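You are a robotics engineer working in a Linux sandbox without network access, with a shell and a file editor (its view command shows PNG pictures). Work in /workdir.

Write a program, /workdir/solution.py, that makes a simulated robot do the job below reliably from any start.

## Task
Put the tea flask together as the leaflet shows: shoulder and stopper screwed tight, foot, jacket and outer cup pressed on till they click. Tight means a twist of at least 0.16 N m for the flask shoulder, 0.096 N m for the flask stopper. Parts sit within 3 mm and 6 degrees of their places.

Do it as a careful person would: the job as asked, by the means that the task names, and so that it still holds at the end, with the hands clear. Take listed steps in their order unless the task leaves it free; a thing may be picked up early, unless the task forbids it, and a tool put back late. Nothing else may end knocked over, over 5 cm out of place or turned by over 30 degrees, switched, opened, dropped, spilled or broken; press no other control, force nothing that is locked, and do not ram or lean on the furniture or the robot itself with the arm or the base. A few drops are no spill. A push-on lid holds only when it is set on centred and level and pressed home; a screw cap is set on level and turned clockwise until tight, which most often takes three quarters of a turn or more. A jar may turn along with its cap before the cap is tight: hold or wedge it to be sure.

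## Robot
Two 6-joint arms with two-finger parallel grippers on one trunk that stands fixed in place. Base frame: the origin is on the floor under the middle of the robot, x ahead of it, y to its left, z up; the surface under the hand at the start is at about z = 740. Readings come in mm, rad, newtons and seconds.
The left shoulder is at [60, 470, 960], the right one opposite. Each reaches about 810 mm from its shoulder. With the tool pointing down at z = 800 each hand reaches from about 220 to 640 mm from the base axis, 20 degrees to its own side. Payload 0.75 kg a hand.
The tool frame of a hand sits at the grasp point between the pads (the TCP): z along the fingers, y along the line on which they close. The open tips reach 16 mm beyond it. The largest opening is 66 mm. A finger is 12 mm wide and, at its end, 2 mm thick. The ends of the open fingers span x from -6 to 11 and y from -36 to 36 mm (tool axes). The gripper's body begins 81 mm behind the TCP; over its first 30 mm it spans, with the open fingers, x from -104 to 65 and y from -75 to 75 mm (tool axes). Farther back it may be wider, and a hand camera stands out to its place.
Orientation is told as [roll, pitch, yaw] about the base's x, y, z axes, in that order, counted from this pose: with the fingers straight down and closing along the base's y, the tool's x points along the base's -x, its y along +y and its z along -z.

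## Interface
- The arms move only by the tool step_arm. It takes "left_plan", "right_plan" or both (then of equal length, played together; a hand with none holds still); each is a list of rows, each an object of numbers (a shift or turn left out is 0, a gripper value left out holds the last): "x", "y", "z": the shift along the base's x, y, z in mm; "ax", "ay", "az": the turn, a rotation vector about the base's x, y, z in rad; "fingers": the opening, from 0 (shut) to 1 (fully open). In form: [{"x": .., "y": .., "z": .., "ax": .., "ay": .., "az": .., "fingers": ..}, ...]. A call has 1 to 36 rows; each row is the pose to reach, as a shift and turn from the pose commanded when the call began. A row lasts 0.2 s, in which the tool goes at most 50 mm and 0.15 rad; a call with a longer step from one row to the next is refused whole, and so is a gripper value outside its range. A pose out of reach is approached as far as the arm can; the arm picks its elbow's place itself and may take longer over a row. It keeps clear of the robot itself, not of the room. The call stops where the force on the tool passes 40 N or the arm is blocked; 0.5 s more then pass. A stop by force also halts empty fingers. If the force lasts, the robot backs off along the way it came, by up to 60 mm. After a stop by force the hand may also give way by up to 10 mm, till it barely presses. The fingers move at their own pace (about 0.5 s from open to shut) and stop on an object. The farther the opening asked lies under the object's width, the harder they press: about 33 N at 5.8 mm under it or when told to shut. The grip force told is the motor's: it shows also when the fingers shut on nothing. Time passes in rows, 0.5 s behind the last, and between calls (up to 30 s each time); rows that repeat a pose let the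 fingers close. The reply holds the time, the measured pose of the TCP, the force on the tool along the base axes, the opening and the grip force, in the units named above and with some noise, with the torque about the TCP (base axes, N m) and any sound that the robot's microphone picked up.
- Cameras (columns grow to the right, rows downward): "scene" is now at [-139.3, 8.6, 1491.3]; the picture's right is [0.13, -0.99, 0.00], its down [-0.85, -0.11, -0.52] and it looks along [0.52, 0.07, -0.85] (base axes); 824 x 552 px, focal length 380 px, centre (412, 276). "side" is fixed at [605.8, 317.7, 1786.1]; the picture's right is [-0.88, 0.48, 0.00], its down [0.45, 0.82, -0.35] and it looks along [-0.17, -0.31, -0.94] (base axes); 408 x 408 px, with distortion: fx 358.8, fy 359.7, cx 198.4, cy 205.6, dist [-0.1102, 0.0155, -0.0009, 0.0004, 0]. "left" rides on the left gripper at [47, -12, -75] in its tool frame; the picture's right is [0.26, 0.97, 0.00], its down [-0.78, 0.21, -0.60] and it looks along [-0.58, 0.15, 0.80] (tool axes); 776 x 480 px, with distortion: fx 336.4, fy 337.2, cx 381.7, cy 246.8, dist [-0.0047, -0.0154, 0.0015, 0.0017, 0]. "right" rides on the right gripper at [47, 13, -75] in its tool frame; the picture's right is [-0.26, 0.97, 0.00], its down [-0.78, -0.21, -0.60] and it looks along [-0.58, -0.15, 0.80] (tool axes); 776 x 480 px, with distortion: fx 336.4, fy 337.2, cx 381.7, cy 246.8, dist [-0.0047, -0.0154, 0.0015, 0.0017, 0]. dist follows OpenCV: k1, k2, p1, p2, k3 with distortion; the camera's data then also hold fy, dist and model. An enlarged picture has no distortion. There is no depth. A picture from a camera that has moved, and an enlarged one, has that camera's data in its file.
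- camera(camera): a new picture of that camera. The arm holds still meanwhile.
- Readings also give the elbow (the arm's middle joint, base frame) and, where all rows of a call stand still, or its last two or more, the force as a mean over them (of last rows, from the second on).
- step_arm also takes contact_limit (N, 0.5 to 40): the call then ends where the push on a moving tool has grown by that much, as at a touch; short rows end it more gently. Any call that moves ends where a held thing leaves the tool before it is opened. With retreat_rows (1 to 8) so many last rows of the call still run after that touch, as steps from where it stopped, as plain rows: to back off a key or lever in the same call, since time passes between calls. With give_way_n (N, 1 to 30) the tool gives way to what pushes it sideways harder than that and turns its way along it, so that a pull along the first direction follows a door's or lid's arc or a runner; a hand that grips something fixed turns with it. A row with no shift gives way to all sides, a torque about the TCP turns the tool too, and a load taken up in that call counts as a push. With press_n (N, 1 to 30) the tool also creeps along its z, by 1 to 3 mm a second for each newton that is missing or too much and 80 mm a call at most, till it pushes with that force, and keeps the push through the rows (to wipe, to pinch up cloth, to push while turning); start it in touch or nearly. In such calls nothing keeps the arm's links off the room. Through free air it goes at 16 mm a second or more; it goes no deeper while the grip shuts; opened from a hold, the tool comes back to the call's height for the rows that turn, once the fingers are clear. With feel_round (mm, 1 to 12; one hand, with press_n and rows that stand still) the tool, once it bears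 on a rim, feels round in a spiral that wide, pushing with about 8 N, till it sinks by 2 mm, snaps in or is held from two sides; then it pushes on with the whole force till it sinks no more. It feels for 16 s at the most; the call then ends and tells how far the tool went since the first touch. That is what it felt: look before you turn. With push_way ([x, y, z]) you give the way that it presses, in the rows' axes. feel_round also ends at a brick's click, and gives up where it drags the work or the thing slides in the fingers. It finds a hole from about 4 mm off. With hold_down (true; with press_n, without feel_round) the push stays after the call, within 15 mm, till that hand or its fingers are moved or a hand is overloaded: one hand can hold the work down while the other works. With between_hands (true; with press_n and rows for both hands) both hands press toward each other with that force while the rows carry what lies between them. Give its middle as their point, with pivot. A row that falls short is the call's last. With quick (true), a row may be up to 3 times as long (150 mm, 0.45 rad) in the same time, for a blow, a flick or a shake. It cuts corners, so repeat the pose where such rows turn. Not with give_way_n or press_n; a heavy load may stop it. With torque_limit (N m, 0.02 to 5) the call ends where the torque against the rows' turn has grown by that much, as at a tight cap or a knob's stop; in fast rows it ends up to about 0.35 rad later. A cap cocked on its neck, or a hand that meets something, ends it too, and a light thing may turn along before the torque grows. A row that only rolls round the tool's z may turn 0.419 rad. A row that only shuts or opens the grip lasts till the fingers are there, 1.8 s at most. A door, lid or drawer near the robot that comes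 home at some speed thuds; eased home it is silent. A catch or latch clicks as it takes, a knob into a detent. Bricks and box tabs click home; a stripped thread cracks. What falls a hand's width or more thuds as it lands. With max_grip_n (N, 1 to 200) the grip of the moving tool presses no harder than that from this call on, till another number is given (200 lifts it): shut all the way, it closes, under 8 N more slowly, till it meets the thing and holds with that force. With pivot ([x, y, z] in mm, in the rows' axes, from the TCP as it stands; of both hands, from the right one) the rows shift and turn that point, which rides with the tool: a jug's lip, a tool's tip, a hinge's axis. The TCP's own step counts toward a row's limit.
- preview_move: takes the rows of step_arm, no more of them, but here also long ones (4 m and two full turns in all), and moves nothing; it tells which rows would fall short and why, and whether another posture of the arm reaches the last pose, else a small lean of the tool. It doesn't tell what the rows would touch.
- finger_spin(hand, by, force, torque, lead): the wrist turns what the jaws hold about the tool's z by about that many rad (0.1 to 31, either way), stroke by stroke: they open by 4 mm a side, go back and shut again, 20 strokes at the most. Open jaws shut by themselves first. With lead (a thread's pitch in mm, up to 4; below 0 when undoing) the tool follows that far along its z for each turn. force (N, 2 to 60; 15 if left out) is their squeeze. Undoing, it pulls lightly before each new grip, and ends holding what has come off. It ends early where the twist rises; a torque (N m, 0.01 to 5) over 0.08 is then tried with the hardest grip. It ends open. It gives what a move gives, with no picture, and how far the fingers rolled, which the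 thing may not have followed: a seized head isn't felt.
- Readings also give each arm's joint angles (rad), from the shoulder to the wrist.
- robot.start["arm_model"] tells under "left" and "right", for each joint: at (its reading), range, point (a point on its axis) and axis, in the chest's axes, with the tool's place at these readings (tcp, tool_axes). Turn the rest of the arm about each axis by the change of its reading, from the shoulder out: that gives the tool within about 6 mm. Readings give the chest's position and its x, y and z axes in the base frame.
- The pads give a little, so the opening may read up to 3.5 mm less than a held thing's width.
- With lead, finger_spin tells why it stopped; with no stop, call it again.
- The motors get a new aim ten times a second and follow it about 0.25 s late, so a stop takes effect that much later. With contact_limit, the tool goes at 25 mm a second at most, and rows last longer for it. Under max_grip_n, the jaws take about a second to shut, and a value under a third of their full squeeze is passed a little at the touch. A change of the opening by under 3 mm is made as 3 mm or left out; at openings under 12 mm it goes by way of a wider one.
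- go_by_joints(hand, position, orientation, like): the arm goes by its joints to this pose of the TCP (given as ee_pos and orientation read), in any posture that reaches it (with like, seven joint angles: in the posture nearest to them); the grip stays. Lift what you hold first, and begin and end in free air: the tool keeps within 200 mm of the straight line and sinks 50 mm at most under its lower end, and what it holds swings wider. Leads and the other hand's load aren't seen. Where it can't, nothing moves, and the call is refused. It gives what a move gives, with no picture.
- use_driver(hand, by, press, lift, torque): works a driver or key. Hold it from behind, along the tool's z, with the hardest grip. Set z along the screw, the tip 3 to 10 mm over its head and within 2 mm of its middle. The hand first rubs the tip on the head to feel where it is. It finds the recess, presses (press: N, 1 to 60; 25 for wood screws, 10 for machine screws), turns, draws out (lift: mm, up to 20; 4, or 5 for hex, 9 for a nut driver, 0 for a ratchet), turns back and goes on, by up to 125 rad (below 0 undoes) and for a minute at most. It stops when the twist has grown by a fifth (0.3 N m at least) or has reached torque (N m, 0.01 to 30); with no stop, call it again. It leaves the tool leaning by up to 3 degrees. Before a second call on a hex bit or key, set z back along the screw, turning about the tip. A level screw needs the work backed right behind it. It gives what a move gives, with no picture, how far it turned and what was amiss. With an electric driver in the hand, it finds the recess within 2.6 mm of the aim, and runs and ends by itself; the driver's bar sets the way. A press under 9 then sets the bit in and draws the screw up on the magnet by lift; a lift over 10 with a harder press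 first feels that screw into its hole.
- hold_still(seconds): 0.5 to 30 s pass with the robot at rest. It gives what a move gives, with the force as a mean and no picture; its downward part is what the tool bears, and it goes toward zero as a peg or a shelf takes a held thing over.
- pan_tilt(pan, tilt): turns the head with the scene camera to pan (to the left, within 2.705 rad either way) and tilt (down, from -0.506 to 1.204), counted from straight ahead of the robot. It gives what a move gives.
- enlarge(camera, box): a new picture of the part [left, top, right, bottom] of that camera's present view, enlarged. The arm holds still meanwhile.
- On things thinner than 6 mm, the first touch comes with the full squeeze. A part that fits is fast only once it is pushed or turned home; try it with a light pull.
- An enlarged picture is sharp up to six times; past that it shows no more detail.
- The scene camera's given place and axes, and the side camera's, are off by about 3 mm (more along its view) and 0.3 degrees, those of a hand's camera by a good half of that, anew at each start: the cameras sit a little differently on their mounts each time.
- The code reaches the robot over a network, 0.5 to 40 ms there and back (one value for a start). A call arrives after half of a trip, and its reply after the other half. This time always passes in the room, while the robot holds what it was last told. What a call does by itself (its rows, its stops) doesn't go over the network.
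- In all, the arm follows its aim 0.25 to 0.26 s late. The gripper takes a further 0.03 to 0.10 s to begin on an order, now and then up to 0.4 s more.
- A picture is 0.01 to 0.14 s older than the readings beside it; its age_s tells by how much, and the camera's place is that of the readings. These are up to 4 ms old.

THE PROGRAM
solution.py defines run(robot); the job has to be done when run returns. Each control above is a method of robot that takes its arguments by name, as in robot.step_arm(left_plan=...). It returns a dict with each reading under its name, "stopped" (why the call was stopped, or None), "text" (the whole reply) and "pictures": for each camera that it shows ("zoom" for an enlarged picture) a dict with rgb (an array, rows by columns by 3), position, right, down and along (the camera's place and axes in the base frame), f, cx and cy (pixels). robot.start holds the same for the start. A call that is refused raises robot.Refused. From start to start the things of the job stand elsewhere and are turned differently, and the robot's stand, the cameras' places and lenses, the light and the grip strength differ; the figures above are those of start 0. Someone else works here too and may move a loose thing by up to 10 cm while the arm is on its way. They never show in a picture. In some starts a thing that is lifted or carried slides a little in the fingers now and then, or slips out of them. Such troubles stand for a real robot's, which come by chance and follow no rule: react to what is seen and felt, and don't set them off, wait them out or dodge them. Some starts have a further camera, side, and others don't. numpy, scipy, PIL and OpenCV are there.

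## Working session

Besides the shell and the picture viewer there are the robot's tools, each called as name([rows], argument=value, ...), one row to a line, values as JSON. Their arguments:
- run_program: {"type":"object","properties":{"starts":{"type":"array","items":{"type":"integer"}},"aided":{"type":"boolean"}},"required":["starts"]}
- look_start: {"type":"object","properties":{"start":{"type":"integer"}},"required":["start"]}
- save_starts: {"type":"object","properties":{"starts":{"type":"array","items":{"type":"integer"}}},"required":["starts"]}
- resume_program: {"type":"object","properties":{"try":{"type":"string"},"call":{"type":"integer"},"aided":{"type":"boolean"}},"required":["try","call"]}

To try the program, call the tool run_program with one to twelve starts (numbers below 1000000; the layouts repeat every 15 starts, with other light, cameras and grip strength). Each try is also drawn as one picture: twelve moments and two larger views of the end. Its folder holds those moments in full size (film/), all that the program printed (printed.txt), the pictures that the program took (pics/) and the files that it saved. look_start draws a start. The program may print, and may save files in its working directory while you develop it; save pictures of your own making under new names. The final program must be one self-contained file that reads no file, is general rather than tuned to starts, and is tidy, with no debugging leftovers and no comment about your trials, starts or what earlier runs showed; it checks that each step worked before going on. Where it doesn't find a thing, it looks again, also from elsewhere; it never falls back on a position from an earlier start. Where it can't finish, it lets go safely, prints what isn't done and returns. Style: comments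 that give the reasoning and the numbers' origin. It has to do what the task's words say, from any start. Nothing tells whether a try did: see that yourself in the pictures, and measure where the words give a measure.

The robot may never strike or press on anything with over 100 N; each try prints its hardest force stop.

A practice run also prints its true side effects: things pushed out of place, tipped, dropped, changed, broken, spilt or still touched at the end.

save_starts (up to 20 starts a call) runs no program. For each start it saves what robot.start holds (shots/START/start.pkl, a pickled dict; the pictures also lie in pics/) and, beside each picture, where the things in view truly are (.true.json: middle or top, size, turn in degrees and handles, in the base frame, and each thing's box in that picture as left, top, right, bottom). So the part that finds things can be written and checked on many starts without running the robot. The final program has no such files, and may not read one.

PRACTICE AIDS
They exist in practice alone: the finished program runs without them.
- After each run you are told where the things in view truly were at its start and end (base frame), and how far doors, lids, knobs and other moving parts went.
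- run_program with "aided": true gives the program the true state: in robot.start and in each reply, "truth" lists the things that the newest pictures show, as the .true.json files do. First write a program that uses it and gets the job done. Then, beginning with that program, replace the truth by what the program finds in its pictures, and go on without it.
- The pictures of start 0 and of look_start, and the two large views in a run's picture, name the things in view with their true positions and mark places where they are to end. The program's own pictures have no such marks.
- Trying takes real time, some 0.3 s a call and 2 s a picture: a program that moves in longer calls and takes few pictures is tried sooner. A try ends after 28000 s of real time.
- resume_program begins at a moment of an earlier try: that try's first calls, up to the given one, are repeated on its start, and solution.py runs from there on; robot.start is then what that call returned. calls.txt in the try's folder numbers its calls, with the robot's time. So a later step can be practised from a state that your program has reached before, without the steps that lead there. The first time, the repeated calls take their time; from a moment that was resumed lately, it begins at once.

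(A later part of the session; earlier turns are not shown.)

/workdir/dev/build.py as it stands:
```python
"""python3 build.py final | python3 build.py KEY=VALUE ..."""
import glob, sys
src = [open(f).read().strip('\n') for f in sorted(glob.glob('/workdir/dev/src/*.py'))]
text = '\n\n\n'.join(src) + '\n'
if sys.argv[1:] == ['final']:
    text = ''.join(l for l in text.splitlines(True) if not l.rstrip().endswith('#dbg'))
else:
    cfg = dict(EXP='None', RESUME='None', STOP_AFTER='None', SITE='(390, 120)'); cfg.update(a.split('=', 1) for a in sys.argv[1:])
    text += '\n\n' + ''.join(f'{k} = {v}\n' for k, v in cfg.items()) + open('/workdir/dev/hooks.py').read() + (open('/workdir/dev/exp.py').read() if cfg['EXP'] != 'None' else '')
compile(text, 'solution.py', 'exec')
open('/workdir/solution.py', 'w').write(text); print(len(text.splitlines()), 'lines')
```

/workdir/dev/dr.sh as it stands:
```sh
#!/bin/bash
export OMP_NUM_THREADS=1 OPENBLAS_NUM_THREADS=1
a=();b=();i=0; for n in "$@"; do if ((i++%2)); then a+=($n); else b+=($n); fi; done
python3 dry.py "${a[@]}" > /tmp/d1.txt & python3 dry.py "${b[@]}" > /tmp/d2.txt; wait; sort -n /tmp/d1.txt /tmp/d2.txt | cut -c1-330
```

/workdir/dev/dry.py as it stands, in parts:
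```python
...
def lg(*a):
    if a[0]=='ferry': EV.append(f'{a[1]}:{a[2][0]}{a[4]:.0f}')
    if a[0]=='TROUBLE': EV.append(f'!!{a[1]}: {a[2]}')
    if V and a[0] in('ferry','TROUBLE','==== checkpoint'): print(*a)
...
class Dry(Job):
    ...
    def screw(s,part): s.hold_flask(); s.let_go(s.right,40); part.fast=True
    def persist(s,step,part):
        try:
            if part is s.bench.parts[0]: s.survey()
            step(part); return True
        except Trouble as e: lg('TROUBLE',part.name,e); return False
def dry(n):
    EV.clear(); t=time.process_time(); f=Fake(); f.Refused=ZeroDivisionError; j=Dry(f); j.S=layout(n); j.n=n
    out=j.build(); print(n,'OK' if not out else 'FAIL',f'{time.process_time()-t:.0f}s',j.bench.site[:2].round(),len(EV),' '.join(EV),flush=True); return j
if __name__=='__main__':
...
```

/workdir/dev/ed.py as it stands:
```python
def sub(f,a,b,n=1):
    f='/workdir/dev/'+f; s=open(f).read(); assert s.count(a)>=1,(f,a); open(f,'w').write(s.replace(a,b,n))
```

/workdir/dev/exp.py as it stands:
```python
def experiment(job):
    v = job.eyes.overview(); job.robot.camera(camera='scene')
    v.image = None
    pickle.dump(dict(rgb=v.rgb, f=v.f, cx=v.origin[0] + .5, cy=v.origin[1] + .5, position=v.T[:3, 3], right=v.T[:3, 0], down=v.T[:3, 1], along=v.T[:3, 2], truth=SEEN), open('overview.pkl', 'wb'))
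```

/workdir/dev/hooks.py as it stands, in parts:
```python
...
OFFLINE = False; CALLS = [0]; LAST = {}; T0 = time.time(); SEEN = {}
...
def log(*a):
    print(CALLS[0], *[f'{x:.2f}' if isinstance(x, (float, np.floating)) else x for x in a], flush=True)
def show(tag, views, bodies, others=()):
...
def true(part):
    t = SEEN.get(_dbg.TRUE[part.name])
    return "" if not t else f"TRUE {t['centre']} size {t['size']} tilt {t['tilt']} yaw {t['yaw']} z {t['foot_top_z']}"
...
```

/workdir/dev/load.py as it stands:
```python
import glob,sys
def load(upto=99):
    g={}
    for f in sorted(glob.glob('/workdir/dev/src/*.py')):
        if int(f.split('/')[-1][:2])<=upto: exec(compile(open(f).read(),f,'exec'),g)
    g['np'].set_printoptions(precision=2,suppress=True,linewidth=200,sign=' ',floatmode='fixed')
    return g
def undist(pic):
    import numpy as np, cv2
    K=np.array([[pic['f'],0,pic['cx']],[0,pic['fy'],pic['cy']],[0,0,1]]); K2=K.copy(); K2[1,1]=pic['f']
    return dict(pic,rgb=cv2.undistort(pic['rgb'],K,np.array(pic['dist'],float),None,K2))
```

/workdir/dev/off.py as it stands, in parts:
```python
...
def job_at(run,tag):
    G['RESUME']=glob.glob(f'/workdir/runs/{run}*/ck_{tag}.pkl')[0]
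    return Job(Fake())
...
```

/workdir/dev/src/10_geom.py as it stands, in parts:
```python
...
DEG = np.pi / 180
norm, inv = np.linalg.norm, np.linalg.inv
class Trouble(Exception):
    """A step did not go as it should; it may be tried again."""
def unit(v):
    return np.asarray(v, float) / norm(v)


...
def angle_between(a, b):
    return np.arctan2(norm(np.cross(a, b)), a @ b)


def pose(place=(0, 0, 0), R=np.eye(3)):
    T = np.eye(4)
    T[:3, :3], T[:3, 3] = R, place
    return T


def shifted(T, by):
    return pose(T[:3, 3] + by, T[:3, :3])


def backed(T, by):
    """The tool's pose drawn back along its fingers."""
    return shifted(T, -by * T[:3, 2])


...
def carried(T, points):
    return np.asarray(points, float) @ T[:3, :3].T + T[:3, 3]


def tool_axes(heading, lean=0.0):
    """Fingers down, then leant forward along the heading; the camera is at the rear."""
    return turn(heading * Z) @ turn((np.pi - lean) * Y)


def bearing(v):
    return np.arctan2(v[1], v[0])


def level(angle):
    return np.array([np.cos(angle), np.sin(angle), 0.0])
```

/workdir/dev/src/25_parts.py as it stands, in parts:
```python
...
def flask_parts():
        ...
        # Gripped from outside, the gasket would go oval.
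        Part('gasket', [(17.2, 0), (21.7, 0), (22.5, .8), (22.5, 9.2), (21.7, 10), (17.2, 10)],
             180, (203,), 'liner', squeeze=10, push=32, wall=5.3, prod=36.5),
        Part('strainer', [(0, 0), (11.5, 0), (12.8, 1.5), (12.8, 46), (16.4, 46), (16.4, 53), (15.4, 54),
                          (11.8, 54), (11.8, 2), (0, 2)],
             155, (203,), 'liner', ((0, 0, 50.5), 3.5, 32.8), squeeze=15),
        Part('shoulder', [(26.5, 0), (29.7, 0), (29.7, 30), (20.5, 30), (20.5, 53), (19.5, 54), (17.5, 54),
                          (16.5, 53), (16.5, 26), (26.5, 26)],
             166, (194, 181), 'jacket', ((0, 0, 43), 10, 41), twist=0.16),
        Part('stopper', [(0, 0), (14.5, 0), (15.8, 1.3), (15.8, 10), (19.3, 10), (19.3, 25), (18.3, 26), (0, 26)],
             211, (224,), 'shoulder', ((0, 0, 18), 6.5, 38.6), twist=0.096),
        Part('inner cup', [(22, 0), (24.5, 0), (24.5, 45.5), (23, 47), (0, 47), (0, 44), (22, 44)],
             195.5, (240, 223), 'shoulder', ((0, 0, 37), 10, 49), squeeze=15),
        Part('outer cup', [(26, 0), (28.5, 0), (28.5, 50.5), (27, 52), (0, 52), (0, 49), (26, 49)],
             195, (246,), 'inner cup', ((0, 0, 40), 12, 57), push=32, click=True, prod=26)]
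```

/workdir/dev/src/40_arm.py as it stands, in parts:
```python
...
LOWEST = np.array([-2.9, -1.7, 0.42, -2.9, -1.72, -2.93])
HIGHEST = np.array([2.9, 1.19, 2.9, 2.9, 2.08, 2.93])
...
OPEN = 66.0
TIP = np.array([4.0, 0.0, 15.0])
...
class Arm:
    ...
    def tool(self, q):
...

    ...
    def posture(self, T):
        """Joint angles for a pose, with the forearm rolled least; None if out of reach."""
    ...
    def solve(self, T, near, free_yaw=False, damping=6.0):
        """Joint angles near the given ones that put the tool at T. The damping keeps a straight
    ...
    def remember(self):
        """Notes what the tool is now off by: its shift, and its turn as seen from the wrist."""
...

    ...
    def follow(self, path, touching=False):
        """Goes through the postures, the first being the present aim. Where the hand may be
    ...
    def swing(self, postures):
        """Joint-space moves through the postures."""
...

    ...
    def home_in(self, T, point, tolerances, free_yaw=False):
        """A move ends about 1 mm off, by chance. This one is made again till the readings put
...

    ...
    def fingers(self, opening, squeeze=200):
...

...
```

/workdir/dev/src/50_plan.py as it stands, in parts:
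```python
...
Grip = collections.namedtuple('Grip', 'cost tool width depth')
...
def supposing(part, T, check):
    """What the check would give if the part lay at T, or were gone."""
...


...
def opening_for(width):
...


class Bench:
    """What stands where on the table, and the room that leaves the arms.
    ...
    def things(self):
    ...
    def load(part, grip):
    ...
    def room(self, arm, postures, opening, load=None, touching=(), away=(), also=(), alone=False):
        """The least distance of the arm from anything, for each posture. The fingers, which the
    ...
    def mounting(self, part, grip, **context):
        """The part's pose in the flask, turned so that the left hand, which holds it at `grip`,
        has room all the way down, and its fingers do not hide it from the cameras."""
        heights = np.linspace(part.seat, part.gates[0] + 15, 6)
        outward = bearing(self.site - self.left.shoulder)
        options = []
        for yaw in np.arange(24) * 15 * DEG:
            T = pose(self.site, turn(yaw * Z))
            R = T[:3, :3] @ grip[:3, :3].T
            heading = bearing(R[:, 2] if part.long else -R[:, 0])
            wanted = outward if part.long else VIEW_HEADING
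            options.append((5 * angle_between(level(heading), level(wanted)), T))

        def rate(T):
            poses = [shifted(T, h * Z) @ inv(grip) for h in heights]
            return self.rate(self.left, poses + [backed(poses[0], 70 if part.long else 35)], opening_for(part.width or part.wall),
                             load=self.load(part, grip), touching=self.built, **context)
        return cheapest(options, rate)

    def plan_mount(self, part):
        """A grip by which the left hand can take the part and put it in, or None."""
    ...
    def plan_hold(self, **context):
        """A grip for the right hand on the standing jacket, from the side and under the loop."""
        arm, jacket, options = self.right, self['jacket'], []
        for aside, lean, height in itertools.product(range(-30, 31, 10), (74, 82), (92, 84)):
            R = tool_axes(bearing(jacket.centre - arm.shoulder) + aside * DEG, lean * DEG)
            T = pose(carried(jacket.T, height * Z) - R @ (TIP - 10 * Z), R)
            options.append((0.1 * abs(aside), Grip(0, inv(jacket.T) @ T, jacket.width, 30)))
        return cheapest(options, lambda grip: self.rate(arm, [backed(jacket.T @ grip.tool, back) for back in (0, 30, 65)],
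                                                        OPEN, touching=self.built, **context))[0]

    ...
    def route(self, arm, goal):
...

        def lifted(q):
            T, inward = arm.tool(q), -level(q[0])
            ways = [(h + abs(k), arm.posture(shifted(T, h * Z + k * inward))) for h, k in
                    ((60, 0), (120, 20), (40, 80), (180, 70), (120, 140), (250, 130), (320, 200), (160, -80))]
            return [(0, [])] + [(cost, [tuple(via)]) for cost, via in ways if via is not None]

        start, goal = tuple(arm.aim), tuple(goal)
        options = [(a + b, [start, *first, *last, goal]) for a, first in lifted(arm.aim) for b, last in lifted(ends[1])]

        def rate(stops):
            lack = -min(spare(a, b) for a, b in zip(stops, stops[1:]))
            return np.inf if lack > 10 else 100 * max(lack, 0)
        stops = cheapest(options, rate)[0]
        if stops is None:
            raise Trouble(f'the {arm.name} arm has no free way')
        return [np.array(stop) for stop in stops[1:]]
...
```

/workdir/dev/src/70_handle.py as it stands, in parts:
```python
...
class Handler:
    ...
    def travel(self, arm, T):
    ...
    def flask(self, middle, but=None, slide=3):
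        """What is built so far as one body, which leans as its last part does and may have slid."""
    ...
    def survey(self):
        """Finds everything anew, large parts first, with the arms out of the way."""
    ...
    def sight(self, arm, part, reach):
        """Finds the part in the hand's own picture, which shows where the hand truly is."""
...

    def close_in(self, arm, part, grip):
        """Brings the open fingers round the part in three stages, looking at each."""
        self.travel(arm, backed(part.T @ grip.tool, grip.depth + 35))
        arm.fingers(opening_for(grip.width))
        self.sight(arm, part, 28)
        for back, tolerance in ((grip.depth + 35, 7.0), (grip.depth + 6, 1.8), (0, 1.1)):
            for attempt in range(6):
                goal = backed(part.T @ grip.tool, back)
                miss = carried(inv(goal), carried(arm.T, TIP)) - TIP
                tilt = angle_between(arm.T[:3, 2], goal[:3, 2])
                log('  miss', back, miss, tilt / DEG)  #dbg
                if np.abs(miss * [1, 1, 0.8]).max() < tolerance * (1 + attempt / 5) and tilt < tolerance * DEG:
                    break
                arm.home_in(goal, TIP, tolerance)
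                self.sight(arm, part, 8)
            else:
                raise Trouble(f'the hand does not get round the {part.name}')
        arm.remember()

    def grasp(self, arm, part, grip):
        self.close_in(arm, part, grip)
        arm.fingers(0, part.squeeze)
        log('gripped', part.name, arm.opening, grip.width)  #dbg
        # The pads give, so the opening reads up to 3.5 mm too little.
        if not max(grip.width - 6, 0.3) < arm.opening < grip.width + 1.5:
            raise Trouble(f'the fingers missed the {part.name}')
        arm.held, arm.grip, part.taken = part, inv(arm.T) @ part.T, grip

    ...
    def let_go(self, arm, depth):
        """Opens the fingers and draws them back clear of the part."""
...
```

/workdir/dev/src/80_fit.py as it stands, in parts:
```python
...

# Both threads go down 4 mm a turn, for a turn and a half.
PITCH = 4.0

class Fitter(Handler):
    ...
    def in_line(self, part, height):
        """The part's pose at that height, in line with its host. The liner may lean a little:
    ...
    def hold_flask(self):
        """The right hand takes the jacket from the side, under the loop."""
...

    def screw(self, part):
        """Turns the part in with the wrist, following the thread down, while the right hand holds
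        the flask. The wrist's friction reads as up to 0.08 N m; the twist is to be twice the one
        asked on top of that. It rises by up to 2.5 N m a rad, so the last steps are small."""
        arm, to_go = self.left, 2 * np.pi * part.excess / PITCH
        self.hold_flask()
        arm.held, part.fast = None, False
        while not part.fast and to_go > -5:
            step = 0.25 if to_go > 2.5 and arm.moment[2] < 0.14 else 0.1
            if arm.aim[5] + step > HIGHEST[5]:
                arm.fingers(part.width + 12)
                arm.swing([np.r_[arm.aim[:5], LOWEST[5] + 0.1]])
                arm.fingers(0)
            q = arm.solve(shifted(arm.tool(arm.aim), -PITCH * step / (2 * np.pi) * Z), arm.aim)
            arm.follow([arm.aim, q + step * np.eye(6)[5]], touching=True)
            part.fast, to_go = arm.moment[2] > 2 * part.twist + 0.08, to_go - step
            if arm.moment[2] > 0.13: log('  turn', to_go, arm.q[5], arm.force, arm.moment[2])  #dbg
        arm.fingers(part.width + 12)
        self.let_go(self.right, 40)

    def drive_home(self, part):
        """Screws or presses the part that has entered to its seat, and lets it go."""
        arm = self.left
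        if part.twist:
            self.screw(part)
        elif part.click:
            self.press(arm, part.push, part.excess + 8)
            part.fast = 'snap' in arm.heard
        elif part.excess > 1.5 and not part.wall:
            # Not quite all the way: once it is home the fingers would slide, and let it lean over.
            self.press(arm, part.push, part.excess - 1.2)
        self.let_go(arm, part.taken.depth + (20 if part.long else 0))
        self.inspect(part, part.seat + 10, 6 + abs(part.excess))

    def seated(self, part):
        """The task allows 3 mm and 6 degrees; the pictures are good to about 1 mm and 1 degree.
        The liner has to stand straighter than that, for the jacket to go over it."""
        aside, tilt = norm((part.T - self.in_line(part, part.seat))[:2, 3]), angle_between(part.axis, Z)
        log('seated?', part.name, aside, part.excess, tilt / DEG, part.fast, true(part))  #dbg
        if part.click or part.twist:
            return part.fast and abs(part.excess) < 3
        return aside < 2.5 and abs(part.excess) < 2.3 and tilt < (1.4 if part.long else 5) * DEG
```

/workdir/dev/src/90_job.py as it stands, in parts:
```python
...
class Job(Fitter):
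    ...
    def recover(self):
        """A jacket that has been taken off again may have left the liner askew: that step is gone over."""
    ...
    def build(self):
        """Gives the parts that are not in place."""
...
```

View /workdir/pics/a.png

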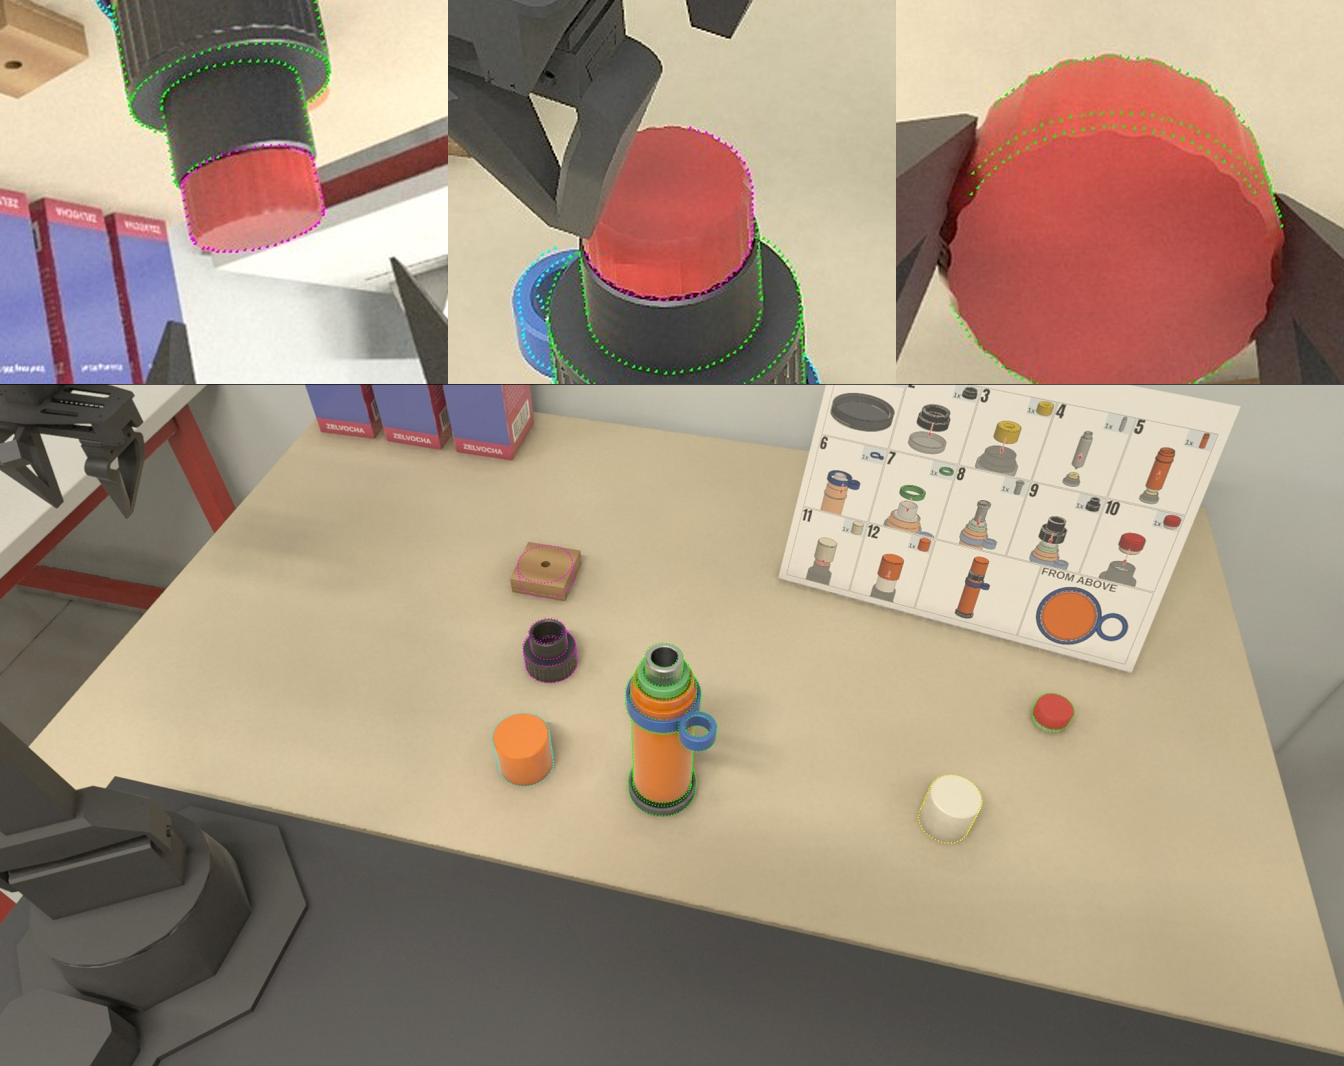

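```bash
cd /workdir/dev && python3 - <<'E'
from off import *
j=job_at('026_start14','shoulder'); b=j.bench; sh=b['shoulder']
print('site',b.site,'loop eye',bearing(b['loop'].T[:,0])/DEG,'to right',bearing(b.right.shoulder-b.site)/DEG,'left',bearing(b.left.shoulder-b.site)/DEG)
print('mount',b.plan_mount(sh) is not None,'hold',b.plan_hold(away=[sh],alone=True) is not None)
for p in b.things():
    if p not in b.built[:5]: print(p.name,p.centre,supposing(p,None,lambda:b.plan_hold(away=[sh],alone=True)) is not None)
arm,jacket=b.right,b['jacket']
for aside in range(-45,46,15):
  out=[]
  for lean,height in itertools.product((66,74,82),(92,84,70)):
    R = tool_axes(bearing(jacket.centre - arm.shoulder) + aside * DEG, lean * DEG)
    T = pose(carried(jacket.T, height * Z) - R @ (TIP - 10 * Z), R)
    qs=[arm.posture(backed(T,k)) for k in (0,30,65)]
    out.append('   -' if any(q is None for q in qs) else '%4.0f'%b.room(arm,np.array(qs),OPEN,touching=b.built,alone=True,away=[sh]).min())
  print(aside,*out)
E
```

```text
site [ 339.90  123.03  740.00] loop eye -128.2324117081412 to right -115.26635121672113 left 128.89245052237897
mount True hold False
loop [ 338.79  122.71  890.00] True
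gasket [ 337.06  122.54  925.00] False
strainer [ 336.52  122.25  922.00] False
shoulder [ 472.68  285.17  767.00] False
stopper [ 519.67 -267.28  753.00] False
inner cup [ 366.39 -159.20  763.50] False
outer cup [ 334.83  268.33  766.00] False
lump [ 605.10  334.31  752.50] False
-45   -1   -3    0   -1   -1  -15  -21  -29  -43
-30    4    3   -0    4   -1  -15  -21  -28  -38
-15    6    4   -2   10    6   -6  -12  -20  -34
0    6    4   -2    7    6    6    9   10   15
15   -1   -3    0   -1   -1    8    4    4   16
30    2   -3    1    2    2    8    8    8   17
45    8    6    6   12   12   14   18   18   24
```

```bash
cd /workdir/dev && python3 - <<'E'
from ed import sub
P='src/25_parts.py'
sub(P,"(19.3, 10), (19.3, 25), (18.3, 26), (0, 26)]","(19.2, 10), (19.2, 26), (0, 26)]")
sub(P,"((0, 0, 18), 6.5, 38.6)","((0, 0, 21), 5.5, 38.4)")
sub(P,"((0, 0, 43), 10, 41)","((0, 0, 46.5), 9, 41)")
L='src/50_plan.py'
sub(L,"itertools.product(range(-30, 31, 10), (74, 82), (92, 84)):","itertools.product(range(-40, 51, 10), (74, 82), (92, 84, 76, 68)):")
sub(L,"options.append((0.1 * abs(aside), Grip(","options.append((0.1 * (abs(aside) + 92 - height), Grip(")
sub(L,"""            options.append((5 * angle_between(level(heading), level(wanted)), T))
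""","""            # The loop's eye is to point away from the right hand, which will hold the flask under it.
            eye = carried(T, part.shapes[-1].at) - self.site
            options.append((5 * angle_between(level(heading), level(wanted))
                            + 0.15 * max(eye @ unit(self.right.shoulder - self.site), 0), T))
""")
H='src/70_handle.py'
s=open(H).read()
a=s.index("    def close_in"); b=s.index("    def grasp")
s=s[:a]+'''    def steer(self, arm, part, grip, back, tolerance):
        """Moves and looks till the fingers are that far back from the grip, within the tolerance."""
        for attempt in range(6):
            goal = backed(part.T @ grip.tool, back)
            miss = carried(inv(goal), carried(arm.T, TIP)) - TIP
            tilt = angle_between(arm.T[:3, 2], goal[:3, 2])
            log('  miss', back, miss, tilt / DEG)  #dbg
            if np.abs(miss * [1, 1, 0.8]).max() < tolerance * (1 + attempt / 5) and tilt < tolerance * DEG:
                return
            arm.home_in(goal, TIP, tolerance)
            self.sight(arm, part, 8)
        raise Trouble(f'the hand does not get round the {part.name}')

    def close_in(self, arm, part, grip):
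        """Brings the open fingers round the part in three stages, looking at each."""
        self.travel(arm, backed(part.T @ grip.tool, grip.depth + 35))
        arm.fingers(opening_for(grip.width))
        self.sight(arm, part, 28)
        for back, tolerance in ((grip.depth + 35, 7.0), (grip.depth + 6, 1.8), (0, 1.1)):
            self.steer(arm, part, grip, back, tolerance)
        arm.remember()

'''+s[b:]
open(H,'w').write(s)
F='src/80_fit.py'
s=open(F).read()
a=s.index("    def screw"); b=s.index("    def drive_home")
s=s[:a]+'''    def stroke(self, part):
        """Turns the wrist clockwise, following the thread down, till the part is tight or the wrist
        runs out. Gives the angle and whether it is tight: that is at twice the twist asked, on top
        of the 0.08 N m that the wrist's friction may read as. At the thread's end the twist rises
        by 3 N m a rad, so the steps are small wherever that may be near."""
        arm, angle, tight = self.left, 0.0, False
        while not tight and arm.aim[5] < HIGHEST[5] - 0.2:
            step = 0.06 if angle < 0.3 or arm.moment[2] > 0.13 else 0.2
            q = arm.solve(shifted(arm.tool(arm.aim), -LEAD * step * Z), arm.aim)
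            arm.follow([arm.aim, q + step * np.eye(6)[5]], touching=True)
            angle, tight = angle + step, arm.moment[2] > 2 * part.twist + 0.08
            if arm.moment[2] > 0.13: log('  turn', angle, arm.force, arm.moment[2], true(part))  #dbg
        return angle, tight

    def screw(self, part):
        """Screws the part on while the right hand holds the flask. The open hand sags as the wrist
        goes back, so each new grip is found with the camera. A fingertip that rubs feels like a
        tight thread: the part counts as tight only when it also resists a new grip at once."""
        arm, grip = self.left, part.taken
        self.hold_flask()
        arm.held = None
        for _ in range(6):
            angle, tight = self.stroke(part)
            part.fast = tight and angle < 1
            part.T = self.in_line(part, part.seat + max(part.excess - LEAD * angle, 0))
            arm.fingers(opening_for(grip.width))
            log('stroke', angle, tight, part.excess, true(part))  #dbg
            if part.fast:
                break
            arm.swing([np.r_[arm.aim[:5], LOWEST[5] + 0.3]])
            part.T = pose(part.T[:3, 3], tool_axes(bearing(-arm.T[:, 0])) @ grip.tool[:3, :3].T)
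            self.sight(arm, part, 10)
            self.steer(arm, part, grip, 0, 1.1)
            arm.fingers(0)
        self.let_go(self.right, 40)

'''+s[b:]
s=s.replace("""# Both threads go down 4 mm a turn, for a turn and a half.
PITCH = 4.0""","""# mm per rad: both threads go down 4 mm a turn, for a turn and a half.
LEAD = 4 / (2 * np.pi)""")
s=s.replace("return part.fast and abs(part.excess) < 3","return part.fast and abs(part.excess) < 2.5")
open(F,'w').write(s)
sub('dry.py',"""    def persist(s,step,part):
        try:
            if part is s.bench.parts[0]: s.survey()
            step(part); return True
        except Trouble as e: lg('TROUBLE',part.name,e); return False
""","""    def recover(s): raise End
""")
sub('dry.py',"out=j.build(); print","out=1\n    try: out=j.build()\n    except End: pass\n    print")
E
grep -n "def tool_axes" -A8 src/10_geom.py; grep -n "def bearing" -A3 src/10_geom.py;  grep -A2 -E "^325 TROUBLE" ../runs/026_start1/printed.txt | cut -c1-150; python3 build.py && time ./dr.sh $(seq 100 119)
```

```text
71:def tool_axes(heading, lean=0.0):
72-    """Fingers down, then leant forward along the heading; the camera is at the rear."""
73-    return turn(heading * Z) @ turn((np.pi - lean) * Y)
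74-
75-
76-def bearing(v):
77-    return np.arctan2(v[1], v[0])
78-
79-
76:def bearing(v):
77-    return np.arctan2(v[1], v[0])
78-
79-
325 TROUBLE loop the loop is not where it was
337 flask [ 0.35 -0.10] [ 0.58 -0.07] [0.88 0.76]
337 found loop (array([352.18, -50.02, 748.00]), array([-0.00,  0.00,  1.00])) TRUE [359.0, -34.0, 748.0] size [98.0, 68.0, 16.0] tilt 0 yaw 83.0 z [7
2178 lines
100 OK 10s [ 385.00  141.00] 7 jacket:l0 boot:l0 foot:l22 liner:r0 loop:r30 shoulder:l30 outer cup:r0
101 OK 16s [ 376.00  143.00] 7 foot:l0 loop:l0 boot:l0 jacket:l30 gasket:l37 shoulder:r0 outer cup:r0
102 OK 8s [ 383.00  148.00] 7 liner:l0 jacket:l0 boot:r30 foot:r37 cushion:r0 shoulder:l22 stopper:r0
103 OK 9s [ 373.00  118.00] 6 loop:l0 gasket:l0 boot:r22 foot:r0 liner:r0 outer cup:r0
104 OK 15s [ 336.00  132.00] 6 boot:l0 foot:l30 gasket:r48 shoulder:r0 inner cup:l37 outer cup:l22
105 OK 10s [ 372.00  138.00] 8 liner:l0 inner cup:l0 boot:l12 cushion:r43 loop:r0 gasket:r0 strainer:r0 shoulder:l12
106 OK 18s [ 382.00  137.00] 9 jacket:l0 loop:l0 boot:r30 cushion:r0 gasket:r30 shoulder:r0 stopper:r22 inner cup:r0 outer cup:l22
107 OK 6s [ 361.00  146.00] 4 boot:r30 foot:l22 strainer:r0 shoulder:r0
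108 OK 10s [ 364.00  126.00] 6 jacket:l0 loop:l0 boot:l0 strainer:l48 stopper:r0 outer cup:l48
109 OK 11s [ 370.00  125.00] 5 foot:l0 boot:l0 liner:r30 shoulder:r0 stopper:l30
110 OK 12s [ 358.00  115.00] 9 loop:l0 boot:l0 foot:r0 jacket:l43 cushion:r30 gasket:r0 shoulder:r0 stopper:l43 inner cup:l30
111 FAIL 11s [ 344.00   86.00] 6 liner:l0 boot:l0 strainer:r0 stopper:r22 inner cup:r0 !!outer cup: the left arm has no free way
112 OK 12s [ 418.00  173.00] 6 jacket:l0 boot:l12 foot:l30 cushion:r43 strainer:r22 outer cup:r0
113 OK 8s [ 388.00  135.00] 5 shoulder:l0 boot:r30 foot:r30 strainer:r0 outer cup:r0
114 OK 8s [ 389.00  121.00] 6 loop:l0 boot:r30 foot:l22 cushion:r0 stopper:l12 outer cup:r0
115 OK 27s [ 370.00  145.00] 8 liner:l0 shoulder:l0 boot:r30 jacket:l26 loop:l0 strainer:r0 inner cup:r0 outer cup:r0
116 OK 6s [ 339.00  122.00] 3 boot:l37 foot:r0 gasket:l30
117 OK 16s [ 361.00  145.00] 6 boot:r30 foot:l30 jacket:l15 loop:l22 strainer:r48 inner cup:r37
118 OK 30s [ 401.00  149.00] 6 jacket:l0 shoulder:l0 boot:l0 cushion:r0 loop:l43 strainer:r0
119 OK 28s [ 335.00  131.00] 8 inner cup:l0 boot:l0 jacket:l26 foot:l30 gasket:l37 strainer:r0 shoulder:l22 stopper:r0
real	2m23.240s
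user	4m32.118s
sys	0m0.288s
```

```bash
cd /workdir/dev && cat > t111.py <<'E'
import sys; sys.argv=sys.argv[:1]+sys.argv[1:]
from dry import *
R=Bench.route
def route(s,arm,goal):
    try: return R(s,arm,goal)
    except Trouble:
        ctx=dict(opening=arm.opening, load=s.load(arm.held, arm.grip))
        print('from',arm.T[:3,3],arm.aim,'to',arm.tool(goal)[:3,3],goal,'held',arm.held and arm.held.name,'right',s.right.T[:3,3],'site',s.site)
        way=np.linspace(arm.aim,goal,12); print(s.room(arm,way,**ctx)); print(s.room(arm,way,alone=True,**ctx))
        for h,k in ((60, 0), (120, 20), (40, 80), (180, 70), (120, 140), (250, 130), (320, 200), (160, -80)):
            print(h,k,[None if (v:=arm.posture(shifted(arm.tool(q),h*Z-k*level(q[0])))) is None else round(s.room(arm,np.array([v]),**ctx)[0]) for q in (arm.aim,goal)])
        raise
Bench.route=route
dry(int(sys.argv[1]))
E
python3 t111.py 111
```

```text
111 OK 10s [ 335.00   91.00] 5 liner:l0 boot:l0 strainer:r0 stopper:r22 inner cup:r0
```

```bash
cd /workdir/dev && sed -i 's/^def dry(n):/def dry(n):\n    global rng; rng=np.random.default_rng(n+int(os.environ.get("SEED",0)))/' dry.py && for s in 0 1 2 3; do SEED=$s python3 t111.py 111 | cut -c1-220; done
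```

```text
111 OK 10s [ 331.00   85.00] 5 liner:l0 boot:l0 strainer:r0 stopper:r22 inner cup:r0
111 OK 10s [ 325.00   92.00] 5 liner:l0 boot:l0 strainer:r0 stopper:r22 inner cup:r0
111 OK 10s [ 330.00   72.00] 5 liner:l0 boot:l0 strainer:r0 stopper:l22 inner cup:r0
111 OK 10s [ 323.00   97.00] 5 liner:l0 boot:l0 strainer:r0 stopper:r22 inner cup:r0
```

```bash
cd /workdir/dev && sed -e 's/^dry(int(sys.argv\[1\]))/import dry as D\nshared=np.random.default_rng(0)\nclass R2:\n    pass\nD.Dry.locate=lambda s,p:setattr(p,"T",shifted(p.T,np.r_[shared.normal(size=2)*8,0]))\nfor n in range(101,112,2): dry(n)/' t111.py > /tmp/t111b.py && cp /tmp/t111b.py t111b.py && python3 t111b.py | tail -14 | cut -c1-260
```

```text
107 OK 6s [ 361.00  146.00] 4 boot:r30 foot:l22 strainer:r0 shoulder:r0
109 OK 9s [ 370.00  125.00] 5 foot:l0 boot:l0 liner:r30 shoulder:r0 stopper:l30
from [ 469.47   95.59  823.00] [-0.74  0.87  0.99 -0.00  1.28  0.26] to [  346.63    88.97  1044.00] [-0.93  0.43  1.02 -0.00  1.69 -1.75] held outer cup right [ 320.00 -540.00 1020.00] site [ 343.91   86.03  740.00]
[ 11.51  12.46  16.77  -0.04  -5.54   6.71   7.46  -2.36  -9.54 -11.84   6.06  24.92]
[ 11.51  12.46  16.77  -0.04  -5.54   6.71   7.46  -2.36  -9.54 -11.84   6.06  24.92]
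60 0 [17, 85]
120 20 [29, None]
40 80 [-14, 71]
180 70 [42, None]
120 140 [36, 99]
250 130 [76, None]
320 200 [99, None]
160 -80 [None, None]
111 FAIL 10s [ 344.00   86.00] 6 liner:l0 boot:l0 strainer:r0 stopper:r22 inner cup:r0 !!outer cup: the left arm has no free way
```

```bash
cd /workdir/dev && python3 - <<'E'
from ed import sub
L='src/50_plan.py'
sub(L,"""            return [(0, [])] + [(cost, [tuple(via)]) for cost, via in ways if via is not None]
""","""            ways = [(cost, [tuple(via)]) for cost, via in ways if via is not None]
            # From behind the flask, the hand has to rise before it can be drawn in.
            return [(0, [])] + ways + [(cost + 40, first + via) for _, first in ways[1:2] for cost, via in ways[3:]]
""")
sub(L,"[start, *first, *last, goal]","[start, *first, *last[::-1], goal]")
E
python3 build.py && python3 t111b.py | tail -2 | cut -c1-260
```

```text
2180 lines
109 OK 9s [ 370.00  125.00] 5 foot:l0 boot:l0 liner:r30 shoulder:r0 stopper:l30
111 OK 11s [ 344.00   86.00] 5 liner:l0 boot:l0 strainer:r0 stopper:r22 inner cup:r0
```

```bash
cd /workdir/dev && python3 - <<'E'
from ed import sub
sub('hooks.py',"for x in a], flush=True)","for x in a], flush=True, file=sys.stdout if OFFLINE else open('log.txt', 'a'))")
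E
python3 build.py
```

```text
2180 lines
```

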